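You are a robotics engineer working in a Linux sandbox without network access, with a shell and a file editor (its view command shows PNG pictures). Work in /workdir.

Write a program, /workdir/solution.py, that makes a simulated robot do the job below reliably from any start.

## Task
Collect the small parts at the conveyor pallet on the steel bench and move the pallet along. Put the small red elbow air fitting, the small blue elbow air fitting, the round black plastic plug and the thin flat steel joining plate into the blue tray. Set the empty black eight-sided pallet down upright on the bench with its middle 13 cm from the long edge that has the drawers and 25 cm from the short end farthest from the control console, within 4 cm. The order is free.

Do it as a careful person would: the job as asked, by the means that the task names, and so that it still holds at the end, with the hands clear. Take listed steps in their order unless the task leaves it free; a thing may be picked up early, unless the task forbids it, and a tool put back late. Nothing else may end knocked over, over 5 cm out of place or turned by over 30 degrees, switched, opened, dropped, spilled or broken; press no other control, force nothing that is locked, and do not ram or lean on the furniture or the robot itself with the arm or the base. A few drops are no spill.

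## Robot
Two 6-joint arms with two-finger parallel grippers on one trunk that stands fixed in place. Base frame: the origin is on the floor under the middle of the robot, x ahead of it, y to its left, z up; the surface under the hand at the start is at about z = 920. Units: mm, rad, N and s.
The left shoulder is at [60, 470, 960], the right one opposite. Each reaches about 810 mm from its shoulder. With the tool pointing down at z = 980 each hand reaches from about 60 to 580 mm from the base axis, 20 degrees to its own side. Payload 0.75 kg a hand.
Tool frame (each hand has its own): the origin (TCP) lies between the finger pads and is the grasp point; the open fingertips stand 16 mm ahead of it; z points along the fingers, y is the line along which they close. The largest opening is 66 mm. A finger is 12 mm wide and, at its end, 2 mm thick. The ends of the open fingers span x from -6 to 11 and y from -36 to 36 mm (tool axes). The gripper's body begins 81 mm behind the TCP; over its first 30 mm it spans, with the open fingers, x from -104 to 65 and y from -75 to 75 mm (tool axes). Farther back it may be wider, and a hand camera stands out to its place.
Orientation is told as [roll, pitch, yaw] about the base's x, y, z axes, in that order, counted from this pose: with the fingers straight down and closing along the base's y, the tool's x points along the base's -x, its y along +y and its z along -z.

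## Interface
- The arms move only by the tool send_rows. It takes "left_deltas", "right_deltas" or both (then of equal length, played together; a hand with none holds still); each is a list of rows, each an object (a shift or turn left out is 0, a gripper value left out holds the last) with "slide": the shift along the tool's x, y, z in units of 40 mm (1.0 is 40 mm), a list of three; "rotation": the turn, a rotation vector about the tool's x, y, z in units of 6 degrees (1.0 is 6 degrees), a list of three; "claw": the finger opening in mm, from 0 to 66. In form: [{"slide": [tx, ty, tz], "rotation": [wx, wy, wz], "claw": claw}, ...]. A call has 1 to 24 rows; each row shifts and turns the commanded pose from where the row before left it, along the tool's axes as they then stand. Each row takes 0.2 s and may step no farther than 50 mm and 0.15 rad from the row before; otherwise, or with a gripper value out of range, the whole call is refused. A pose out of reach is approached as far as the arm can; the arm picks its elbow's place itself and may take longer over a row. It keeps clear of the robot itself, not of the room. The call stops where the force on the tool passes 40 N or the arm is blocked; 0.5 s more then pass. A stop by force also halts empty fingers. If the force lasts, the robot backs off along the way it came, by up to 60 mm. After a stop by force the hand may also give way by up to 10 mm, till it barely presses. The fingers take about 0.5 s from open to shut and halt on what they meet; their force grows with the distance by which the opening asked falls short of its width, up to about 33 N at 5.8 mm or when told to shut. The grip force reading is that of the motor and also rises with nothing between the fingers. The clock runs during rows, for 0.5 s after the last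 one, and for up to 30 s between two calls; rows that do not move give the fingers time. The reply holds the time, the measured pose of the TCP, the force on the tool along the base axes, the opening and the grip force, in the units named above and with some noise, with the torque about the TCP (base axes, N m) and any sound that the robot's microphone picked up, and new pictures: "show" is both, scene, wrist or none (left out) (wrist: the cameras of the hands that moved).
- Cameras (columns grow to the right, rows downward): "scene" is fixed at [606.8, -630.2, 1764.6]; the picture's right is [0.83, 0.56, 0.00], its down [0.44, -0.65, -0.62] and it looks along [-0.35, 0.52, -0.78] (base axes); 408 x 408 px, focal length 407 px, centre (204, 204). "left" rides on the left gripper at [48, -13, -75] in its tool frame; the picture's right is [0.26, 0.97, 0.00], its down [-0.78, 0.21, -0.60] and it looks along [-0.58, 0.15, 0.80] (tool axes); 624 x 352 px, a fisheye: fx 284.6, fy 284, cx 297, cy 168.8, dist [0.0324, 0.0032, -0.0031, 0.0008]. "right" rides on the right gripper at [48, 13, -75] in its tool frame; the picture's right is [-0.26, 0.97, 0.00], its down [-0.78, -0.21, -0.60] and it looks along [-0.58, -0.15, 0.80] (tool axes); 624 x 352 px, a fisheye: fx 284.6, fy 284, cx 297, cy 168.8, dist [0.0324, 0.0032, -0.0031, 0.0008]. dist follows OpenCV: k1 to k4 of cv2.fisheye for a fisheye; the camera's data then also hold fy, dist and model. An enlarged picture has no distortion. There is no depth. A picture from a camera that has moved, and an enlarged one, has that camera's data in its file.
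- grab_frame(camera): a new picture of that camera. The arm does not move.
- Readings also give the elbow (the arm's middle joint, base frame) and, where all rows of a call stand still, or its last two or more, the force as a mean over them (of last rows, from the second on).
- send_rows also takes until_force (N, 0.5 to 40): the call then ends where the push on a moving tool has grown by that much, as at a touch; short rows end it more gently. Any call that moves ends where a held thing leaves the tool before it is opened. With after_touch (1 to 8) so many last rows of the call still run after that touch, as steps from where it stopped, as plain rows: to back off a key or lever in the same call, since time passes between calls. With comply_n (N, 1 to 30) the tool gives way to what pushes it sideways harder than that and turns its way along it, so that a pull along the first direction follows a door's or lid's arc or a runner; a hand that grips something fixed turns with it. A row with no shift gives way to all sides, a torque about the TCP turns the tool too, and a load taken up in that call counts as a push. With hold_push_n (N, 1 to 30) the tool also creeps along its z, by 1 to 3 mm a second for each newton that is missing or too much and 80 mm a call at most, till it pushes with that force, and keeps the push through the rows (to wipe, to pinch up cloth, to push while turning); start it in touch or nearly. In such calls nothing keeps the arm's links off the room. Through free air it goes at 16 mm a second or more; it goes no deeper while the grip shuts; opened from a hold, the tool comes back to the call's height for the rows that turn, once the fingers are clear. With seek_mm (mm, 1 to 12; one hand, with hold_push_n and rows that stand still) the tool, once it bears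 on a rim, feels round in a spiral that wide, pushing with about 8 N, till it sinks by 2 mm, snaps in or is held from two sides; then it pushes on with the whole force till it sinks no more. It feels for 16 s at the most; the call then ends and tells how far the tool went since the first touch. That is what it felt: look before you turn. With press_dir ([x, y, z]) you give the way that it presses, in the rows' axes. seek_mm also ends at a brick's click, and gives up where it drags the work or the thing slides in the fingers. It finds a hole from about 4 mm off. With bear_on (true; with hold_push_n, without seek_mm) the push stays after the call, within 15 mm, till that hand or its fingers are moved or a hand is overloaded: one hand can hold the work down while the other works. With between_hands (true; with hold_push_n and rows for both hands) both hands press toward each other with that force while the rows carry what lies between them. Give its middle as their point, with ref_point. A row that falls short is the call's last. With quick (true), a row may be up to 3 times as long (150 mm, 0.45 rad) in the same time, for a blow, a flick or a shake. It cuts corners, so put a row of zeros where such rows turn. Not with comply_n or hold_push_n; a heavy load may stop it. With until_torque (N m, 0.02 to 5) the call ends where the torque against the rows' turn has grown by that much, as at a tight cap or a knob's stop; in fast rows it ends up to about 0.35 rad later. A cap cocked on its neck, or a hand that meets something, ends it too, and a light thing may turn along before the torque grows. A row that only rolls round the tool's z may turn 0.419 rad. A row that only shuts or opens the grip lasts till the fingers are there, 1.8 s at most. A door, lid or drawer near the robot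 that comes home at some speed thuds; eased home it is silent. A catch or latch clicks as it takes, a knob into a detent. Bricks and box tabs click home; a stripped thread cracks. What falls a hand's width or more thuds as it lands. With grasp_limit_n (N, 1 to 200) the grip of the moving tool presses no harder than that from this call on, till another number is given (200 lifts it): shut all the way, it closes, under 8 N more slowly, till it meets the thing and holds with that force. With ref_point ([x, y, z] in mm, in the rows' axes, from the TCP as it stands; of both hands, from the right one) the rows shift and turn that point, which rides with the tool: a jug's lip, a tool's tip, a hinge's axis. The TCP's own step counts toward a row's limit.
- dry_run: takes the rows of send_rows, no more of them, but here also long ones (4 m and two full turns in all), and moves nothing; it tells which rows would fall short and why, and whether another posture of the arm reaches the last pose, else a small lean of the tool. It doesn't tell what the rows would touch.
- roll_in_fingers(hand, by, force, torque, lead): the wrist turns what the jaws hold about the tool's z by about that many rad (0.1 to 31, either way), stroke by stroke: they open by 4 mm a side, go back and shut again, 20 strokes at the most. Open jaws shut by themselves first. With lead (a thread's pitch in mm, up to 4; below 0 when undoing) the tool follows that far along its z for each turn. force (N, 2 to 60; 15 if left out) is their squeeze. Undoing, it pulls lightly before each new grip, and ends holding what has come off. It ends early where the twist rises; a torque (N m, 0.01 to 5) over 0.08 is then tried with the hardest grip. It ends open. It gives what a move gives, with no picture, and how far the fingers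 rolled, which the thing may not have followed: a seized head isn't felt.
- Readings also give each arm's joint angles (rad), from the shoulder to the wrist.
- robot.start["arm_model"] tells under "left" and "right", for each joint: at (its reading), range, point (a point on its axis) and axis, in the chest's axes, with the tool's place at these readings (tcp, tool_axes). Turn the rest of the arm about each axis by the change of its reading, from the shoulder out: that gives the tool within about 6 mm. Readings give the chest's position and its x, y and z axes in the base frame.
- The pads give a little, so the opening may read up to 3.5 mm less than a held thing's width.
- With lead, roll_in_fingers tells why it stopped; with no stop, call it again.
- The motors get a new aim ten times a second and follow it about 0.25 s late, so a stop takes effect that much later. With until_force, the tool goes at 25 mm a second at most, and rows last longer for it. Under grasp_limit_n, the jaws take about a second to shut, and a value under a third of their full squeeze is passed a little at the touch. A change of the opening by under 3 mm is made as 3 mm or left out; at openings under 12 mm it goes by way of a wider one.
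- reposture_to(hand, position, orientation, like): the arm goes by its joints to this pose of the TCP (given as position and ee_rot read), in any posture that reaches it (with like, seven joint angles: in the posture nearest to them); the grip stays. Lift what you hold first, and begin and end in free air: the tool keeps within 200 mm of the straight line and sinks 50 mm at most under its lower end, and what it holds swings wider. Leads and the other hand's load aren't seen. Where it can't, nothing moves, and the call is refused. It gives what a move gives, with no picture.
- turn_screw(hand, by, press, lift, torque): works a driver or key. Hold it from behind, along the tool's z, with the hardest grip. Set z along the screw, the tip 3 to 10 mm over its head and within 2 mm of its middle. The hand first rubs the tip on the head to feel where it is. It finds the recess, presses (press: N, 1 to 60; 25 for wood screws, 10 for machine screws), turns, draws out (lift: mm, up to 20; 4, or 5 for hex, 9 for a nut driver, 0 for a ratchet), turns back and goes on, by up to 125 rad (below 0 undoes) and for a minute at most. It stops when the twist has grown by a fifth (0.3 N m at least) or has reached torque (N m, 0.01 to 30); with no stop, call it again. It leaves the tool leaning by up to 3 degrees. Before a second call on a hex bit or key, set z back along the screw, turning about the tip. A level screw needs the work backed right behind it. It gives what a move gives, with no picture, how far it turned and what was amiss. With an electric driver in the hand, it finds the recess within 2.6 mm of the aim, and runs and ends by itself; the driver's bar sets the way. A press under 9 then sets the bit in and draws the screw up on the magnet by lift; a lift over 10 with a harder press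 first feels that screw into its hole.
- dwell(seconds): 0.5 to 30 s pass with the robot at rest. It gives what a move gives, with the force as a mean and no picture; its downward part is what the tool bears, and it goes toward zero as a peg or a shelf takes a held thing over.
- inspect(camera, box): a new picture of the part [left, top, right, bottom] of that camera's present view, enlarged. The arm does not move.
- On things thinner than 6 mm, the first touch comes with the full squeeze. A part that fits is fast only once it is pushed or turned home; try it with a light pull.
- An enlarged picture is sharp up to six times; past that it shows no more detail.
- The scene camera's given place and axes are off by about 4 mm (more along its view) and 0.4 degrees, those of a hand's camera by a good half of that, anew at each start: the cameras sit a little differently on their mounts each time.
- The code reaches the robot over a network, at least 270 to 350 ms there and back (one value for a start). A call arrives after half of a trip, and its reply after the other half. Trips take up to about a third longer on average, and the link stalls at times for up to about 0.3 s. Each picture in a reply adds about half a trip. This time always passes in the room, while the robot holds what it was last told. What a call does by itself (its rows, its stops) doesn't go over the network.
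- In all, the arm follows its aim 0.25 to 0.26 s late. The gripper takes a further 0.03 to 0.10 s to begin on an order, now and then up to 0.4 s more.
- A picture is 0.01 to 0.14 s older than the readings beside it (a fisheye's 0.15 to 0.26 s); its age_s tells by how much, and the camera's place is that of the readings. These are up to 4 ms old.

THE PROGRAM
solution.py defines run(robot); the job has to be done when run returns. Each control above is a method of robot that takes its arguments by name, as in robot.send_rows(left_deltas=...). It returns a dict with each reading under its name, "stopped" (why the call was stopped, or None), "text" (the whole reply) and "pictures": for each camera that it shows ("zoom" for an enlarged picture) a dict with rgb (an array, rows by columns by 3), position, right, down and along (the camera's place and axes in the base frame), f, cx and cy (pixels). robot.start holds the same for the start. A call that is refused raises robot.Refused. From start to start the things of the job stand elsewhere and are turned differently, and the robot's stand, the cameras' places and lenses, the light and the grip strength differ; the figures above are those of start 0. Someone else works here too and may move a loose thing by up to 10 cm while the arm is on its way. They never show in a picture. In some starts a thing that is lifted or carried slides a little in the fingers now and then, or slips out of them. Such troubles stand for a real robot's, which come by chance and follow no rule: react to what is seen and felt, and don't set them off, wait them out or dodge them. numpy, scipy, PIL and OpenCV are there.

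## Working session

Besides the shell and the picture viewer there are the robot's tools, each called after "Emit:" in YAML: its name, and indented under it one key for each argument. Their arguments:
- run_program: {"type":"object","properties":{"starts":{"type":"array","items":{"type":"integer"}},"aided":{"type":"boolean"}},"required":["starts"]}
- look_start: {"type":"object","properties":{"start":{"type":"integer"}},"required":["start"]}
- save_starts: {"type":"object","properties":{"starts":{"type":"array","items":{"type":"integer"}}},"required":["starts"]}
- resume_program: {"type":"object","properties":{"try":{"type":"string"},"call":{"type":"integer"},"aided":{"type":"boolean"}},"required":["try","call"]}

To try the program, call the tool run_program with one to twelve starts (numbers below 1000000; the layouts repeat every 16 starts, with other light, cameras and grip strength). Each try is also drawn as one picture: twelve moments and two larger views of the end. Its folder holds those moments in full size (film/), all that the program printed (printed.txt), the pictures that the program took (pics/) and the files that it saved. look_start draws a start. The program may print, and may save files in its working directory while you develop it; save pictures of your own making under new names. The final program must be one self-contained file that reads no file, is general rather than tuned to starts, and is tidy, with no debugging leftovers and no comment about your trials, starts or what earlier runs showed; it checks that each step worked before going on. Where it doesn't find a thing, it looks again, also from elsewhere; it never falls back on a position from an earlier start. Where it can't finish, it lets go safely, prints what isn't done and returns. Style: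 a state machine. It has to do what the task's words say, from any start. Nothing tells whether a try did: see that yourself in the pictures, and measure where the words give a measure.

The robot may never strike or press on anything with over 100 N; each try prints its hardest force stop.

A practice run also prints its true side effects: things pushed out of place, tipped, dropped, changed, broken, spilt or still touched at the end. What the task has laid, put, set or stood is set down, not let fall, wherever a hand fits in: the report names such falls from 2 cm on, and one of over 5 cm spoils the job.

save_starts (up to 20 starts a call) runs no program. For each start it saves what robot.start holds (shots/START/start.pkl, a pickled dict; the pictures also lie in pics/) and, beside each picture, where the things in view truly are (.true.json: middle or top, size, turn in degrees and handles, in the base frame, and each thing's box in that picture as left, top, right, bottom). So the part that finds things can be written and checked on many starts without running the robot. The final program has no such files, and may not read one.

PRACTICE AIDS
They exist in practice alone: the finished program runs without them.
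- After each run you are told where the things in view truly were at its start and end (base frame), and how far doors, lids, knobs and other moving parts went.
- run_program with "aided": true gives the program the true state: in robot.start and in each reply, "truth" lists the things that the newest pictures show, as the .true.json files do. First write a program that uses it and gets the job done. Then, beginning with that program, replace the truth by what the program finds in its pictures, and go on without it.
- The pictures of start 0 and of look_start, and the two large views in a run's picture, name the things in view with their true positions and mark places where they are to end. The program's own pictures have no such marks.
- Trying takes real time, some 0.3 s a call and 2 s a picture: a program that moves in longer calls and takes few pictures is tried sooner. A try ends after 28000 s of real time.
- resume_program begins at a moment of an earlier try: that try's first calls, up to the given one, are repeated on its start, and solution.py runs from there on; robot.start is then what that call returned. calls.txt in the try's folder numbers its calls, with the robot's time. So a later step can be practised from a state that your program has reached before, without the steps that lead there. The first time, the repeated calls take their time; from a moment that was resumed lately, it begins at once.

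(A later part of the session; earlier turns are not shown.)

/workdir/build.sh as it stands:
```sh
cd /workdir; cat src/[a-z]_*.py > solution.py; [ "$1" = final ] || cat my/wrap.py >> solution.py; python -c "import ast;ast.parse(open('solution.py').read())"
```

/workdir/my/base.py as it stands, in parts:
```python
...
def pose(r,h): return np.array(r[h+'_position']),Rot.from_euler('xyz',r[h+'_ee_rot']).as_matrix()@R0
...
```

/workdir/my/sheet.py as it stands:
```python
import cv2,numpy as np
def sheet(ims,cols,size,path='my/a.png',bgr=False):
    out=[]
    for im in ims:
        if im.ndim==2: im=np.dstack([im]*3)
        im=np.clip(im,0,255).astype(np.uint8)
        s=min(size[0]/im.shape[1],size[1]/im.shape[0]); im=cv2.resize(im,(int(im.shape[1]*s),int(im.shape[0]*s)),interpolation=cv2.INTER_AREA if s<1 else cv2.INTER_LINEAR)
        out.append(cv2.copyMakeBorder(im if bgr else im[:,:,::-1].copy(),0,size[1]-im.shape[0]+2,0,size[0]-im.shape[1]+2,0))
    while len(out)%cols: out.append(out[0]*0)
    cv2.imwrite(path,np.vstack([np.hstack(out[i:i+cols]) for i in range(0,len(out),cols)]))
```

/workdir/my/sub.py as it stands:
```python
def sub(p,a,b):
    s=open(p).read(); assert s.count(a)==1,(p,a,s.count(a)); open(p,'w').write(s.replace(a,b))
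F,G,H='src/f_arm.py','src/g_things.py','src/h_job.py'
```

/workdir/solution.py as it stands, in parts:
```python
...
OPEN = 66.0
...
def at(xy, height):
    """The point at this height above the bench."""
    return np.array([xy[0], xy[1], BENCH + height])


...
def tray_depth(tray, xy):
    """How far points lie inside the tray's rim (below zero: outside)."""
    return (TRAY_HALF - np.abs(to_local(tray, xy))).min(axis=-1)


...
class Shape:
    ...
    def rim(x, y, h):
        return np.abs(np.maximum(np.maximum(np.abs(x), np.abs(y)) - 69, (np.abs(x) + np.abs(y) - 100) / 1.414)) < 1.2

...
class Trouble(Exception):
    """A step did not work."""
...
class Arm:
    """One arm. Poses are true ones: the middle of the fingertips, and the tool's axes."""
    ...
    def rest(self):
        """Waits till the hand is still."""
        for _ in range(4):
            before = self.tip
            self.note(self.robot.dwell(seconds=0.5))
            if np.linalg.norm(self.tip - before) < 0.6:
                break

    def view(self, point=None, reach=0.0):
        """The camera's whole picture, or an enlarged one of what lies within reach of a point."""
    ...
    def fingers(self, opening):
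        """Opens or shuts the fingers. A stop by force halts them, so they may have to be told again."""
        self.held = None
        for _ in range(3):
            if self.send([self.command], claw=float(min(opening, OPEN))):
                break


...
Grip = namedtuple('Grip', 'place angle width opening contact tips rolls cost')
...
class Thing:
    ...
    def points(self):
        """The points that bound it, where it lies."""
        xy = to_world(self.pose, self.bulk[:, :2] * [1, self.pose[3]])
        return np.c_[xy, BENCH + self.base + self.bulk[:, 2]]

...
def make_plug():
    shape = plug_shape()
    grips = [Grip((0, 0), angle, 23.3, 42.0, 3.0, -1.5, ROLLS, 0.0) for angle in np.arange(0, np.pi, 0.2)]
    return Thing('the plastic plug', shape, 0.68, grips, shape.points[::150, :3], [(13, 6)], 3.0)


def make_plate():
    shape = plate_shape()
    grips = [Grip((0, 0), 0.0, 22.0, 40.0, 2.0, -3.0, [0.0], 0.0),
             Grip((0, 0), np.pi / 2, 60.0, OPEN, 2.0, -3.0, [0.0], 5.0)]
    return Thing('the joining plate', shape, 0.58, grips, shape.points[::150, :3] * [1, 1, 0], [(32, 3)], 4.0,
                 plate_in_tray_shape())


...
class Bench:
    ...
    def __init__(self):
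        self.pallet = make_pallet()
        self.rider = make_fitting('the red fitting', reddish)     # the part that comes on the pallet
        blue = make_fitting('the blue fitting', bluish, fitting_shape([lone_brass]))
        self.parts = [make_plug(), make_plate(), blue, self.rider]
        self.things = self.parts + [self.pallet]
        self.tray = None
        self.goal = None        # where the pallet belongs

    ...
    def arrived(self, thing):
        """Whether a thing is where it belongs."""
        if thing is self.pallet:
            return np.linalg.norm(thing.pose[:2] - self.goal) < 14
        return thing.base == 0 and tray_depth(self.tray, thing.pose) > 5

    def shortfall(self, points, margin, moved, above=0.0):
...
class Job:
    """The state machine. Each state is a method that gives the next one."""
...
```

Emit:
run_program:
  starts: [1144,1161,1178,1195,1212,1229,1246,1263]

```text
start 1144: the program ran to its end; ended at 680 s after 430 calls; force stops 0; side effects: none; picture: runs/020_start1144/film.png
truly, at the start (base frame, mm): air fitting middle [507.0, 86.0, 991.0], turned -61.0 degrees; hub tray middle [455.0, -140.0, 931.0], turned 180.0 degrees; air fitting middle [463.0, -450.0, 927.0], turned 118.0 degrees; plastic plug middle [355.0, -421.0, 923.0], turned -25.0 degrees; joining plate middle [495.0, -396.0, 921.0], turned -73.0 degrees; conveyor pallet middle [510.0, 86.0, 952.0], turned -61.0 degrees; bench front strip top [425.0, -500.0, 920.0], turned 180.0 degrees; fittings drawer middle [448.0, -280.0, 783.0], slid to 0.0 (shut 0.0, open 320.0); sponge middle [620.0, -525.0, 936.0]
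truly, at the end (base frame, mm): air fitting middle [458.0, -81.0, 931.0], turned -55.0 degrees; hub tray middle [454.0, -137.0, 931.0], turned -180.0 degrees; air fitting middle [385.0, -118.0, 931.0], turned 139.0 degrees; plastic plug middle [346.0, -197.0, 927.0], turned 5.0 degrees; joining plate middle [434.0, -196.0, 925.0], turned -89.0 degrees; conveyor pallet middle [430.0, 250.0, 952.0], turned -61.0 degrees; bench front strip top [425.0, -500.0, 920.0], turned 180.0 degrees; start button middle [596.0, -622.0, 1001.0], slid to -0.0 (shut 0.0, open 4.0); stop button middle [596.0, -684.0, 1001.0], slid to -0.0 (shut 0.0, open 4.0); jog button middle [596.0, -745.0, 1001.0], slid to -0.0 (shut 0.0, open 4.0); reset button middle [596.0, -807.0, 1001.0], slid to -0.0 (shut 0.0, open 4.0)
truly, parts that move: fittings drawer slides from 0 (shut) to 320 (open) mm: 0 at the start, 0 to 0 on the way, 0 at the end; start button slides from 0 (shut) to 4 (open) mm: -0 at the start, -0 to -0 on the way, -0 at the end; stop button slides from 0 (shut) to 4 (open) mm: -0 at the start, -0 to -0 on the way, -0 at the end; jog button slides from 0 (shut) to 4 (open) mm: -0 at the start, -0 to -0 on the way, -0 at the end; reset button slides from 0 (shut) to 4 (open) mm: -0 at the start, -0 to -0 on the way, -0 at the end; speed switch turns from 0 (shut) to 90 (open) degrees: 0 at the start, 0 to 0 on the way, 0 at the end; mode switch turns from 0 (shut) to 90 (open) degrees: 0 at the start, 0 to 0 on the way, 0 at the end; tools drawer slides from 0 (shut) to 320 (open) mm: 0 at the start, 0 to 0 on the way, 0 at the end
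All parts are in the tray and the pallet is in place.

start 1161: the program ran to its end; ended at 689 s after 441 calls; force stops 0; side effects: none; picture: runs/020_start1161/film.png
truly, at the start (base frame, mm): air fitting middle [406.0, 190.0, 991.0], turned -111.0 degrees; hub tray middle [405.0, -90.0, 931.0], turned -180.0 degrees; air fitting middle [463.0, -309.0, 927.0], turned 12.0 degrees; plastic plug middle [274.0, -333.0, 923.0], turned 104.0 degrees; joining plate middle [385.0, -360.0, 921.0], turned 117.0 degrees; conveyor pallet middle [408.0, 188.0, 952.0], turned -111.0 degrees; bench front strip top [375.0, -450.0, 920.0], turned -180.0 degrees; fittings drawer middle [398.0, -230.0, 783.0], slid to 0.0 (shut 0.0, open 320.0); tools drawer middle [398.0, 250.0, 783.0], slid to 0.0 (shut 0.0, open 320.0); sponge middle [570.0, -475.0, 936.0]
truly, at the end (base frame, mm): air fitting middle [403.0, -36.0, 931.0], turned -142.0 degrees; hub tray middle [404.0, -89.0, 931.0], turned -180.0 degrees; air fitting middle [317.0, -71.0, 931.0], turned 145.0 degrees; plastic plug middle [295.0, -150.0, 927.0], turned 121.0 degrees; joining plate middle [385.0, -148.0, 925.0], turned 99.0 degrees; conveyor pallet middle [386.0, 299.0, 952.0], turned -111.0 degrees; bench front strip top [375.0, -450.0, 920.0], turned -180.0 degrees; reset button middle [546.0, -757.0, 1001.0], slid to -0.0 (shut 0.0, open 4.0); push button middle [546.0, -818.0, 1001.0], slid to -0.0 (shut 0.0, open 4.0); mode switch middle [617.0, -656.0, 1005.0], turned to 0.0 degrees (shut 0.0, open 90.0); sponge middle [570.0, -475.0, 936.0]
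truly, parts that move: fittings drawer slides from 0 (shut) to 320 (open) mm: 0 at the start, 0 to 0 on the way, 0 at the end; tools drawer slides from 0 (shut) to 320 (open) mm: 0 at the start, 0 to 0 on the way, 0 at the end; stop button slides from 0 (shut) to 4 (open) mm: -0 at the start, -0 to -0 on the way, -0 at the end; jog button slides from 0 (shut) to 4 (open) mm: -0 at the start, -0 to -0 on the way, -0 at the end; start button slides from 0 (shut) to 4 (open) mm: -0 at the start, -0 to -0 on the way, -0 at the end; mode switch turns from 0 (shut) to 90 (open) degrees: 0 at the start, 0 to 0 on the way, 0 at the end; gate switch turns from 0 (shut) to 90 (open) degrees: 0 at the start, 0 to 0 on the way, 0 at the end; speed switch turns from 0 (shut) to 90 (open) degrees: 0 at the start, 0 to 0 on the way, 0 at the end
aim: the blue fitting is no longer there
All parts are in the tray and the pallet is in place.

start 1178: the program ran to its end; ended at 638 s after 387 calls; force stops 0; side effects: joining plate was let fall 3 cm into its place; picture: runs/020_start1178/film.png
truly, at the start (base frame, mm): air fitting middle [424.0, 228.0, 991.0], turned -110.0 degrees; hub tray middle [405.0, -90.0, 931.0], turned 180.0 degrees; air fitting middle [345.0, -326.0, 927.0], turned -48.0 degrees; plastic plug middle [398.0, -308.0, 923.0], turned -133.0 degrees; joining plate middle [290.0, -272.0, 921.0], turned 156.0 degrees; conveyor pallet middle [426.0, 226.0, 952.0], turned -110.0 degrees; bench front strip top [375.0, -450.0, 920.0], turned 180.0 degrees; fittings drawer middle [398.0, -230.0, 783.0], slid to 0.0 (shut 0.0, open 320.0); tools drawer middle [398.0, 250.0, 783.0], slid to 0.0 (shut 0.0, open 320.0)
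truly, at the end (base frame, mm): air fitting middle [366.0, -30.0, 931.0], turned -157.0 degrees; hub tray middle [405.0, -90.0, 931.0], turned 180.0 degrees; air fitting middle [320.0, -94.0, 931.0], turned -34.0 degrees; plastic plug middle [381.0, -152.0, 927.0], turned -112.0 degrees; joining plate middle [293.0, -169.0, 935.0], turned 177.0 degrees; conveyor pallet middle [383.0, 300.0, 952.0], turned -110.0 degrees; bench front strip top [375.0, -450.0, 920.0], turned 180.0 degrees; stop button middle [546.0, -634.0, 1001.0], slid to -0.0 (shut 0.0, open 4.0); push button middle [546.0, -818.0, 1001.0], slid to -0.0 (shut 0.0, open 4.0); mode switch middle [616.0, -657.0, 1005.0], turned to 0.0 degrees (shut 0.0, open 90.0); sponge middle [570.0, -475.0, 936.0]
truly, parts that move: fittings drawer slides from 0 (shut) to 320 (open) mm: 0 at the start, 0 to 0 on the way, 0 at the end; tools drawer slides from 0 (shut) to 320 (open) mm: 0 at the start, 0 to 0 on the way, 0 at the end; start button slides from 0 (shut) to 4 (open) mm: -0 at the start, -0 to -0 on the way, -0 at the end; speed switch turns from 0 (shut) to 90 (open) degrees: 0 at the start, 0 to 0 on the way, 0 at the end; stop button slides from 0 (shut) to 4 (open) mm: -0 at the start, -0 to -0 on the way, -0 at the end; jog button slides from 0 (shut) to 4 (open) mm: -0 at the start, -0 to -0 on the way, -0 at the end; reset button slides from 0 (shut) to 4 (open) mm: -0 at the start, -0 to -0 on the way, -0 at the end; push button slides from 0 (shut) to 4 (open) mm: -0 at the start, -0 to -0 on the way, -0 at the end
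carry: it slipped out of the fingers
All parts are in the tray and the pallet is in place.

start 1195: the program ran to its end; ended at 662 s after 416 calls; force stops 0; side effects: none; picture: runs/020_start1195/film.png
truly, at the start (base frame, mm): air fitting middle [480.0, 203.0, 991.0], turned -44.0 degrees; hub tray middle [405.0, -90.0, 931.0], turned 180.0 degrees; air fitting middle [436.0, -336.0, 927.0], turned -26.0 degrees; plastic plug middle [378.0, -271.0, 923.0], turned 20.0 degrees; joining plate middle [342.0, -342.0, 921.0], turned -109.0 degrees; conveyor pallet middle [483.0, 204.0, 952.0], turned -44.0 degrees; bench front strip top [375.0, -450.0, 920.0], turned 180.0 degrees; fittings drawer middle [398.0, -230.0, 783.0], slid to 0.0 (shut 0.0, open 320.0); sponge middle [570.0, -475.0, 936.0]
truly, at the end (base frame, mm): air fitting middle [384.0, -35.0, 931.0], turned -54.0 degrees; hub tray middle [404.0, -90.0, 931.0], turned 180.0 degrees; air fitting middle [299.0, -56.0, 931.0], turned -27.0 degrees; plastic plug middle [382.0, -148.0, 927.0], turned 30.0 degrees; joining plate middle [297.0, -126.0, 925.0], turned 1.0 degrees; conveyor pallet middle [385.0, 297.0, 952.0], turned -44.0 degrees; bench front strip top [375.0, -450.0, 920.0], turned 180.0 degrees; stop button middle [546.0, -634.0, 1001.0], slid to -0.0 (shut 0.0, open 4.0); reset button middle [546.0, -757.0, 1001.0], slid to -0.0 (shut 0.0, open 4.0); push button middle [546.0, -818.0, 1001.0], slid to -0.0 (shut 0.0, open 4.0); mode switch middle [616.0, -657.0, 1005.0], turned to 0.0 degrees (shut 0.0, open 90.0); speed switch middle [616.0, -580.0, 1005.0], turned to 0.0 degrees (shut 0.0, open 90.0); sponge middle [570.0, -475.0, 936.0]; chute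 switch middle [616.0, -811.0, 1005.0], turned to 0.0 degrees (shut 0.0, open 90.0)
truly, parts that move: fittings drawer slides from 0 (shut) to 320 (open) mm: 0 at the start, 0 to 0 on the way, 0 at the end; stop button slides from 0 (shut) to 4 (open) mm: -0 at the start, -0 to -0 on the way, -0 at the end; start button slides from 0 (shut) to 4 (open) mm: -0 at the start, -0 to -0 on the way, -0 at the end; jog button slides from 0 (shut) to 4 (open) mm: -0 at the start, -0 to -0 on the way, -0 at the end; reset button slides from 0 (shut) to 4 (open) mm: -0 at the start, -0 to -0 on the way, -0 at the end; mode switch turns from 0 (shut) to 90 (open) degrees: 0 at the start, 0 to 0 on the way, 0 at the end; gate switch turns from 0 (shut) to 90 (open) degrees: 0 at the start, 0 to 0 on the way, 0 at the end; speed switch turns from 0 (shut) to 90 (open) degrees: 0 at the start, 0 to 0 on the way, 0 at the end
All parts are in the tray and the pallet is in place.

start 1212: the program ran to its end; ended at 732 s after 458 calls; force stops 0; side effects: none; picture: runs/020_start1212/film.png
truly, at the start (base frame, mm): air fitting middle [527.0, 153.0, 991.0], turned -11.0 degrees; hub tray middle [505.0, -90.0, 931.0], turned 180.0 degrees; air fitting middle [562.0, -394.0, 927.0], turned -122.0 degrees; plastic plug middle [523.0, -307.0, 923.0], turned -39.0 degrees; joining plate middle [448.0, -368.0, 921.0], turned -135.0 degrees; conveyor pallet middle [529.0, 155.0, 952.0], turned -11.0 degrees; bench front strip top [475.0, -450.0, 920.0], turned 180.0 degrees; fittings drawer middle [498.0, -230.0, 783.0], slid to 0.0 (shut 0.0, open 320.0)
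truly, at the end (base frame, mm): air fitting middle [387.0, -28.0, 931.0], turned -91.0 degrees; hub tray middle [505.0, -90.0, 931.0], turned 180.0 degrees; air fitting middle [483.0, -150.0, 931.0], turned -53.0 degrees; plastic plug middle [404.0, -153.0, 927.0], turned -20.0 degrees; joining plate middle [398.0, -92.0, 925.0], turned -7.0 degrees; conveyor pallet middle [481.0, 300.0, 952.0], turned -10.0 degrees; bench front strip top [475.0, -450.0, 920.0], turned 180.0 degrees
truly, parts that move: fittings drawer slides from 0 (shut) to 320 (open) mm: 0 at the start, 0 to 0 on the way, 0 at the end; stop button slides from 0 (shut) to 4 (open) mm: -0 at the start, -0 to -0 on the way, -0 at the end; jog button slides from 0 (shut) to 4 (open) mm: -0 at the start, -0 to -0 on the way, -0 at the end; start button slides from 0 (shut) to 4 (open) mm: -0 at the start, -0 to -0 on the way, -0 at the end; speed switch turns from 0 (shut) to 90 (open) degrees: 0 at the start, 0 to 0 on the way, 0 at the end; mode switch turns from 0 (shut) to 90 (open) degrees: 0 at the start, 0 to 0 on the way, 0 at the end; tools drawer slides from 0 (shut) to 320 (open) mm: 0 at the start, 0 to 0 on the way, 0 at the end
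All parts are in the tray and the pallet is in place.

start 1229: the program ran to its end; ended at 639 s after 396 calls; force stops 0; side effects: none; picture: runs/020_start1229/film.png
truly, at the start (base frame, mm): air fitting middle [421.0, 207.0, 991.0], turned 148.0 degrees; hub tray middle [405.0, -90.0, 931.0], turned 180.0 degrees; air fitting middle [498.0, -293.0, 927.0], turned 129.0 degrees; plastic plug middle [365.0, -265.0, 923.0], turned 158.0 degrees; joining plate middle [342.0, -363.0, 921.0], turned 94.0 degrees; conveyor pallet middle [418.0, 206.0, 952.0], turned 148.0 degrees; bench front strip top [375.0, -450.0, 920.0], turned 180.0 degrees; fittings drawer middle [398.0, -230.0, 783.0], slid to 0.0 (shut 0.0, open 320.0); sponge middle [570.0, -475.0, 936.0]
truly, at the end (base frame, mm): air fitting middle [287.0, -28.0, 931.0], turned -154.0 degrees; hub tray middle [405.0, -90.0, 931.0], turned 180.0 degrees; air fitting middle [447.0, -145.0, 931.0], turned 130.0 degrees; plastic plug middle [369.0, -154.0, 927.0], turned 168.0 degrees; joining plate middle [296.0, -109.0, 925.0], turned 180.0 degrees; conveyor pallet middle [381.0, 299.0, 952.0], turned 149.0 degrees; bench front strip top [375.0, -450.0, 920.0], turned 180.0 degrees; stop button middle [546.0, -634.0, 1001.0], slid to -0.0 (shut 0.0, open 4.0); start button middle [546.0, -572.0, 1001.0], slid to -0.0 (shut 0.0, open 4.0); jog button middle [546.0, -695.0, 1001.0], slid to -0.0 (shut 0.0, open 4.0); push button middle [546.0, -818.0, 1001.0], slid to -0.0 (shut 0.0, open 4.0); mode switch middle [616.0, -657.0, 1005.0], turned to 0.0 degrees (shut 0.0, open 90.0); speed switch middle [616.0, -580.0, 1005.0], turned to 0.0 degrees (shut 0.0, open 90.0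); gate switch middle [616.0, -734.0, 1005.0], turned to 0.0 degrees (shut 0.0, open 90.0)
truly, parts that move: fittings drawer slides from 0 (shut) to 320 (open) mm: 0 at the start, 0 to 0 on the way, 0 at the end; mode switch turns from 0 (shut) to 90 (open) degrees: 0 at the start, 0 to 0 on the way, 0 at the end; speed switch turns from 0 (shut) to 90 (open) degrees: 0 at the start, 0 to 0 on the way, 0 at the end; gate switch turns from 0 (shut) to 90 (open) degrees: 0 at the start, 0 to 0 on the way, 0 at the end; start button slides from 0 (shut) to 4 (open) mm: -0 at the start, -0 to -0 on the way, -0 at the end; stop button slides from 0 (shut) to 4 (open) mm: -0 at the start, -0 to -0 on the way, -0 at the end; tools drawer slides from 0 (shut) to 320 (open) mm: 0 at the start, 0 to 0 on the way, 0 at the end; jog button slides from 0 (shut) to 4 (open) mm: -0 at the start, -0 to -0 on the way, -0 at the end
All parts are in the tray and the pallet is in place.

start 1246: the program ran to its end; ended at 720 s after 476 calls; force stops 0; side effects: none; picture: runs/020_start1246/film.png
truly, at the start (base frame, mm): air fitting middle [510.0, 211.0, 991.0], turned -65.0 degrees; hub tray middle [488.0, -73.0, 931.0], turned -91.0 degrees; air fitting middle [543.0, -306.0, 927.0], turned 100.0 degrees; plastic plug middle [315.0, -200.0, 923.0], turned 61.0 degrees; joining plate middle [391.0, -284.0, 921.0], turned 39.0 degrees; conveyor pallet middle [513.0, 211.0, 952.0], turned -65.0 degrees; bench front strip top [425.0, -400.0, 920.0], turned -180.0 degrees; fittings drawer middle [448.0, -180.0, 783.0], slid to 0.0 (shut 0.0, open 320.0)
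truly, at the end (base frame, mm): air fitting middle [463.0, 39.0, 931.0], turned -137.0 degrees; hub tray middle [488.0, -73.0, 931.0], turned -91.0 degrees; air fitting middle [525.0, -175.0, 931.0], turned 121.0 degrees; plastic plug middle [433.0, -184.0, 927.0], turned 51.0 degrees; joining plate middle [444.0, -113.0, 925.0], turned -12.0 degrees; conveyor pallet middle [433.0, 347.0, 952.0], turned -65.0 degrees; bench front strip top [425.0, -400.0, 920.0], turned -180.0 degrees; jog button middle [596.0, -645.0, 1001.0], slid to -0.0 (shut 0.0, open 4.0)
truly, parts that move: fittings drawer slides from 0 (shut) to 320 (open) mm: 0 at the start, 0 to 0 on the way, 0 at the end; stop button slides from 0 (shut) to 4 (open) mm: -0 at the start, -0 to -0 on the way, -0 at the end; start button slides from 0 (shut) to 4 (open) mm: -0 at the start, -0 to -0 on the way, -0 at the end; speed switch turns from 0 (shut) to 90 (open) degrees: 0 at the start, 0 to 0 on the way, 0 at the end; jog button slides from 0 (shut) to 4 (open) mm: -0 at the start, -0 to -0 on the way, -0 at the end; mode switch turns from 0 (shut) to 90 (open) degrees: 0 at the start, 0 to 0 on the way, 0 at the end; tools drawer slides from 0 (shut) to 320 (open) mm: 0 at the start, 0 to 0 on the way, 0 at the end; reset button slides from 0 (shut) to 4 (open) mm: -0 at the start, -0 to -0 on the way, -0 at the end
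aim: the joining plate is no longer there
All parts are in the tray and the pallet is in place.

start 1263: the program ran to its end; ended at 695 s after 441 calls; force stops 0; side effects: none; picture: runs/020_start1263/film.png
truly, at the start (base frame, mm): air fitting middle [530.0, 236.0, 991.0], turned 67.0 degrees; hub tray middle [455.0, -40.0, 931.0], turned 180.0 degrees; air fitting middle [409.0, -300.0, 927.0], turned -60.0 degrees; plastic plug middle [324.0, -276.0, 923.0], turned 46.0 degrees; joining plate middle [417.0, -226.0, 921.0], turned 62.0 degrees; conveyor pallet middle [528.0, 239.0, 952.0], turned 67.0 degrees; bench front strip top [425.0, -400.0, 920.0], turned 180.0 degrees; fittings drawer middle [448.0, -180.0, 783.0], slid to 0.0 (shut 0.0, open 320.0)
truly, at the end (base frame, mm): air fitting middle [392.0, 22.0, 931.0], turned 38.0 degrees; hub tray middle [455.0, -40.0, 931.0], turned -180.0 degrees; air fitting middle [348.0, -22.0, 931.0], turned -26.0 degrees; plastic plug middle [351.0, -104.0, 927.0], turned 62.0 degrees; joining plate middle [422.0, -114.0, 925.0], turned 100.0 degrees; conveyor pallet middle [434.0, 346.0, 952.0], turned 67.0 degrees; bench front strip top [425.0, -400.0, 920.0], turned 180.0 degrees; jog button middle [596.0, -645.0, 1001.0], slid to -0.0 (shut 0.0, open 4.0); reset button middle [596.0, -707.0, 1001.0], slid to -0.0 (shut 0.0, open 4.0); stop button middle [596.0, -584.0, 1001.0], slid to -0.0 (shut 0.0, open 4.0); start button middle [596.0, -522.0, 1001.0], slid to -0.0 (shut 0.0, open 4.0)
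truly, parts that move: fittings drawer slides from 0 (shut) to 320 (open) mm: 0 at the start, 0 to 0 on the way, 0 at the end; start button slides from 0 (shut) to 4 (open) mm: -0 at the start, -0 to -0 on the way, -0 at the end; speed switch turns from 0 (shut) to 90 (open) degrees: 0 at the start, 0 to 0 on the way, 0 at the end; stop button slides from 0 (shut) to 4 (open) mm: -0 at the start, -0 to -0 on the way, -0 at the end; mode switch turns from 0 (shut) to 90 (open) degrees: 0 at the start, 0 to 0 on the way, 0 at the end; tools drawer slides from 0 (shut) to 320 (open) mm: 0 at the start, 0 to 0 on the way, 0 at the end; jog button slides from 0 (shut) to 4 (open) mm: -0 at the start, -0 to -0 on the way, -0 at the end; reset button slides from 0 (shut) to 4 (open) mm: -0 at the start, -0 to -0 on the way, -0 at the end
carry: the tray does not stay put
All parts are in the tray and the pallet is in place.
```

View /workdir/runs/019_start1110/film.png

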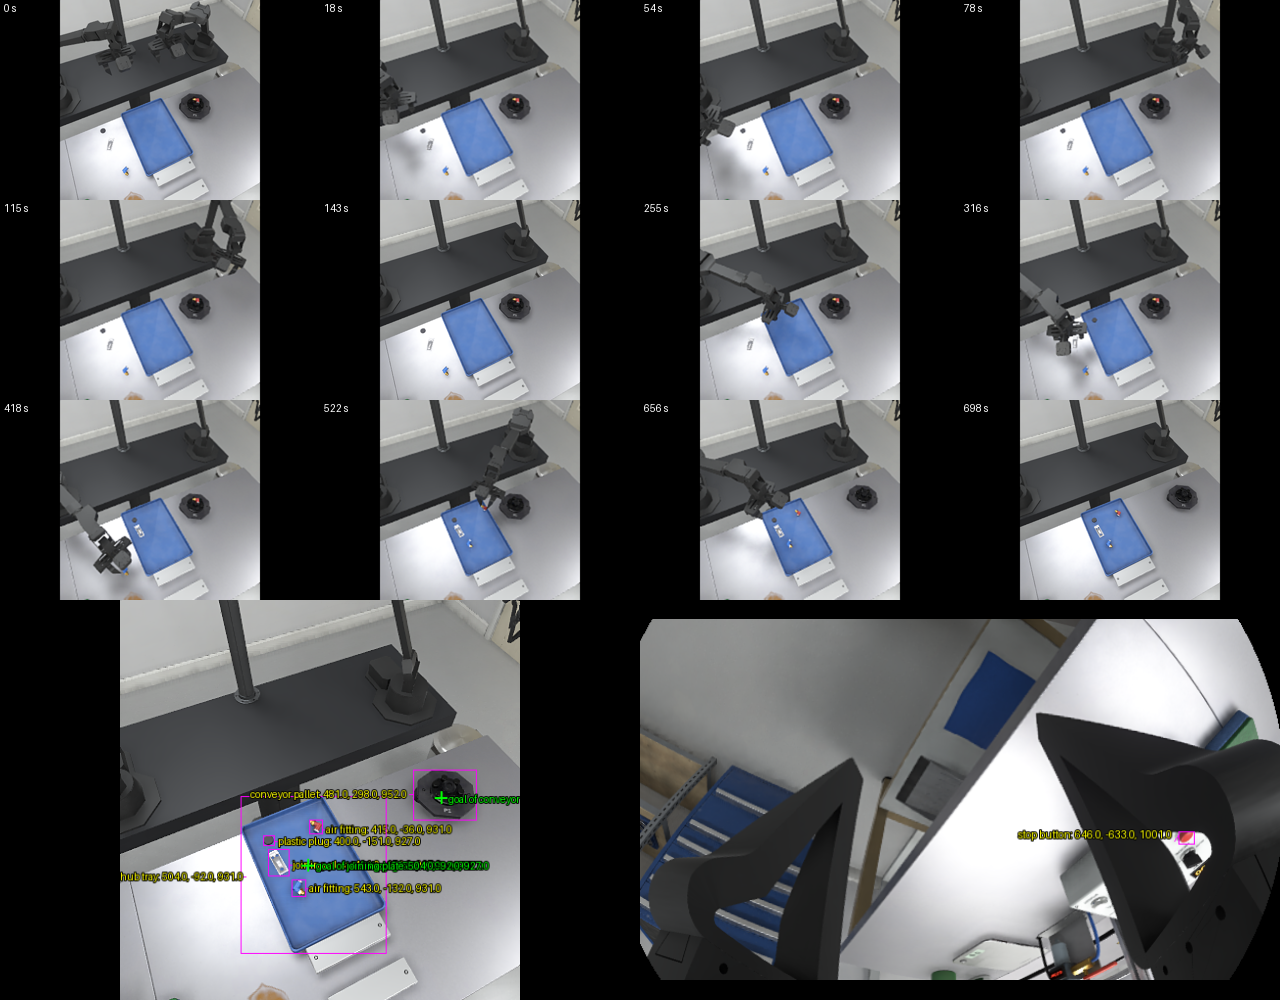

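```bash
cd /workdir; ls runs/020_start1178/pics | grep png | tr '\n' ' '; echo; ls runs/020_start1263/pics | grep png | tr '\n' ' '; python - <<'E'
import cv2,glob,numpy as np
def sheet(run,lo,hi,out):
    fs=[f for f in sorted(glob.glob(f'runs/{run}/pics/*.png')) if lo<=int(f.split('/')[-1][:3])<=hi]
    ims=[]
    for f in fs:
        im=cv2.imread(f); h,w=im.shape[:2]; s=min(400/w,300/h); im=cv2.resize(im,None,fx=s,fy=s,interpolation=cv2.INTER_AREA)
        c=np.zeros((300,400,3),np.uint8); c[:im.shape[0],:im.shape[1]]=im; cv2.putText(c,f.split('/')[-1][:-4],(2,295),0,0.5,(0,255,255),1); ims.append(c)
    while len(ims)%4: ims.append(ims[0]*0)
    cv2.imwrite(out,np.vstack([np.hstack(ims[i:i+4]) for i in range(0,len(ims),4)]))
sheet('020_start1178',190,260,'my/a.png')
E
```

```text
000_left.png 000_right.png 000_scene.png 006_scene.png 008_zoom.png 011_zoom.png 016_right.png 021_right.png 024_right.png 029_right.png 034_right.png 039_right.png 044_right.png 049_right.png 056_zoom.png 059_zoom.png 061_zoom.png 066_left.png 071_left.png 076_left.png 080_left.png 085_left.png 090_left.png 095_left.png 100_left.png 107_left.png 112_left.png 114_scene.png 115_zoom.png 116_zoom.png 117_zoom.png 118_zoom.png 119_zoom.png 120_zoom.png 121_zoom.png 122_zoom.png 123_zoom.png 124_zoom.png 129_zoom.png 133_zoom.png 139_zoom.png 144_zoom.png 148_zoom.png 151_zoom.png 156_zoom.png 179_right.png 196_zoom.png 198_right.png 202_zoom.png 207_zoom.png 232_zoom.png 235_right.png 239_zoom.png 243_zoom.png 268_right.png 285_zoom.png 287_right.png 293_zoom.png 297_zoom.png 326_left.png 327_scene.png 347_zoom.png 350_right.png 357_zoom.png 361_zoom.png 396_zoom.png 402_zoom.png 404_right.png 408_zoom.png 410_right.png 414_zoom.png 417_right.png 422_zoom.png 424_right.png 430_zoom.png 
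000_left.png 000_right.png 000_scene.png 004_scene.png 006_zoom.png 009_zoom.png 011_zoom.png 014_zoom.png 019_right.png 024_right.png 029_right.png 033_right.png 038_right.png 043_right.png 048_right.png 053_right.png 060_zoom.png 063_zoom.png 068_left.png 073_left.png 076_left.png 081_left.png 086_left.png 091_left.png 096_left.png 101_left.png 108_left.png 112_left.png 114_scene.png 115_zoom.png 116_zoom.png 117_zoom.png 118_zoom.png 119_zoom.png 120_zoom.png 121_zoom.png 122_zoom.png 123_zoom.png 124_zoom.png 129_zoom.png 132_zoom.png 138_zoom.png 143_zoom.png 147_zoom.png 151_zoom.png 156_zoom.png 177_right.png 193_zoom.png 195_right.png 199_zoom.png 204_zoom.png 227_right.png 228_scene.png 232_right.png 233_scene.png 247_zoom.png 250_right.png 253_zoom.png 257_zoom.png 284_right.png 285_scene.png 293_right.png 298_right.png 299_scene.png 314_zoom.png 318_zoom.png 321_zoom.png 324_right.png 331_zoom.png 335_zoom.png 366_left.png 389_zoom.png 392_left.png 396_zoom.png 400_zoom.png 445_zoom.png 449_zoom.png 452_right.png 456_zoom.png 458_right.png 461_zoom.png 464_zoom.png 467_zoom.png 469_right.png 477_zoom.png 479_left.png 480_scene.png 484_zoom.png 
```

View /workdir/my/a.png

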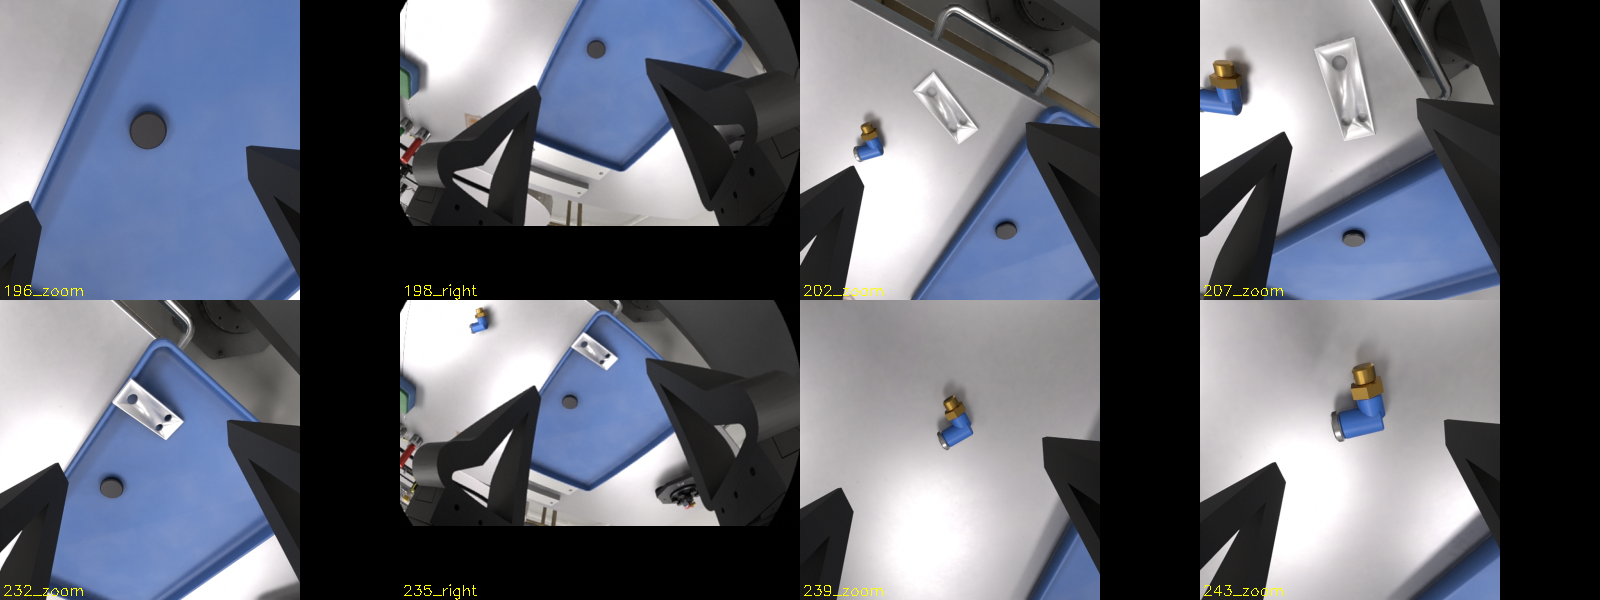

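```bash
cd /workdir; python - <<'E'
import sys; sys.path.insert(0,'my')
from sub import *
sub(G,"""        self.parts = [make_plug(), make_plate(), blue, self.rider]
""","""        self.plate = make_plate()
        self.parts = [make_plug(), self.plate, blue, self.rider]
""")
sub(G,'''        """Whether a thing is where it belongs."""
        if thing is self.pallet:
            return np.linalg.norm(thing.pose[:2] - self.goal) < 14
        return thing.base == 0 and tray_depth(self.tray, thing.pose) > 5
''','''        """Whether a thing is where it belongs. The plate is long enough to lie with an end on the rim."""
        if thing is self.pallet:
            return np.linalg.norm(thing.pose[:2] - self.goal) < 14
        if thing is self.plate:
            return tray_depth(self.tray, thing.points()).min() > 2
        return thing.base == 0 and tray_depth(self.tray, thing.pose) > 5
''')
sub(G,"""    grips = [Grip((0, 0), 0.0, 22.0, 40.0, 2.0, -3.0, [0.0], 0.0),
             Grip((0, 0), np.pi / 2, 60.0, OPEN, 2.0, -3.0, [0.0], 5.0)]
""","""    grips = [Grip((0, along), 0.0, 22.0, 40.0, 2.0, -3.0, [0.0], abs(along) / 8) for along in (0, -16, 16)]
    grips.append(Grip((0, 0), np.pi / 2, 60.0, OPEN, 2.0, -3.0, [0.0], 5.0))
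""")
E
cat > my/drop.py <<'E'


# ---- development: drops near the tray's wall, and a record of the tray views
_glide=Arm.glide; _init=Job.__init__; _track=Job.track_tray; _fit=fit_tray; _J=[]; _dropped=set(); _TV=[]
_rng=np.random.default_rng()
def _keep(self,robot): _init(self,robot); _J.append(self)
Job.__init__=_keep
def _dropping(self,poses,sag):
    j=_J[0]; t=j.thing
    if t is j.bench.pallet or t in _dropped: return _glide(self,poses,sag)
    _dropped.add(t); d=_rng.uniform(-18,26)
    mids=[p[0]+p[1]@(j.hold.rot.T@(at(t.pose,t.base)-j.hold.tip)) for p in poses]
    deep=np.array([tray_depth(j.bench.tray,m) for m in mids]); k=int(np.argmax(deep>d))
    if k<1: return _glide(self,poses,sag)
    f=(d-deep[k-1])/(deep[k]-deep[k-1]); last=(poses[k-1][0]*(1-f)+poses[k][0]*f,poses[k][1])
    _glide(self,poses[:k]+[last],sag)
    self.fingers(self.width+8); self.rest()
    raise Trouble(f'dropped {t.name} at depth {d:.0f}')
Arm.glide=_dropping
def _tracking(self):
    v=self.arm.view(); c=[t for t in self.robot.truth or [] if t['name']=='hub tray']
    _TV.append(dict(lens={**v.lens,'rgb':cv2.imencode('.jpg',v.lens['rgb'],[1,96])[1]},position=v.position,axes=v.axes,free=np.packbits(v.free),tray=self.bench.tray.copy(),truth=c,tip=self.arm.tip.copy(),held=self.arm.held,arm=self.arm.name))
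    _pk.dump(_TV,open('trays.pkl','wb'))
    return _track(self)
Job.track_tray=_tracking
E
sh build.sh; cat my/drop.py >> solution.py; python -c "import ast;ast.parse(open('solution.py').read())"
```

```text
(no output)
```

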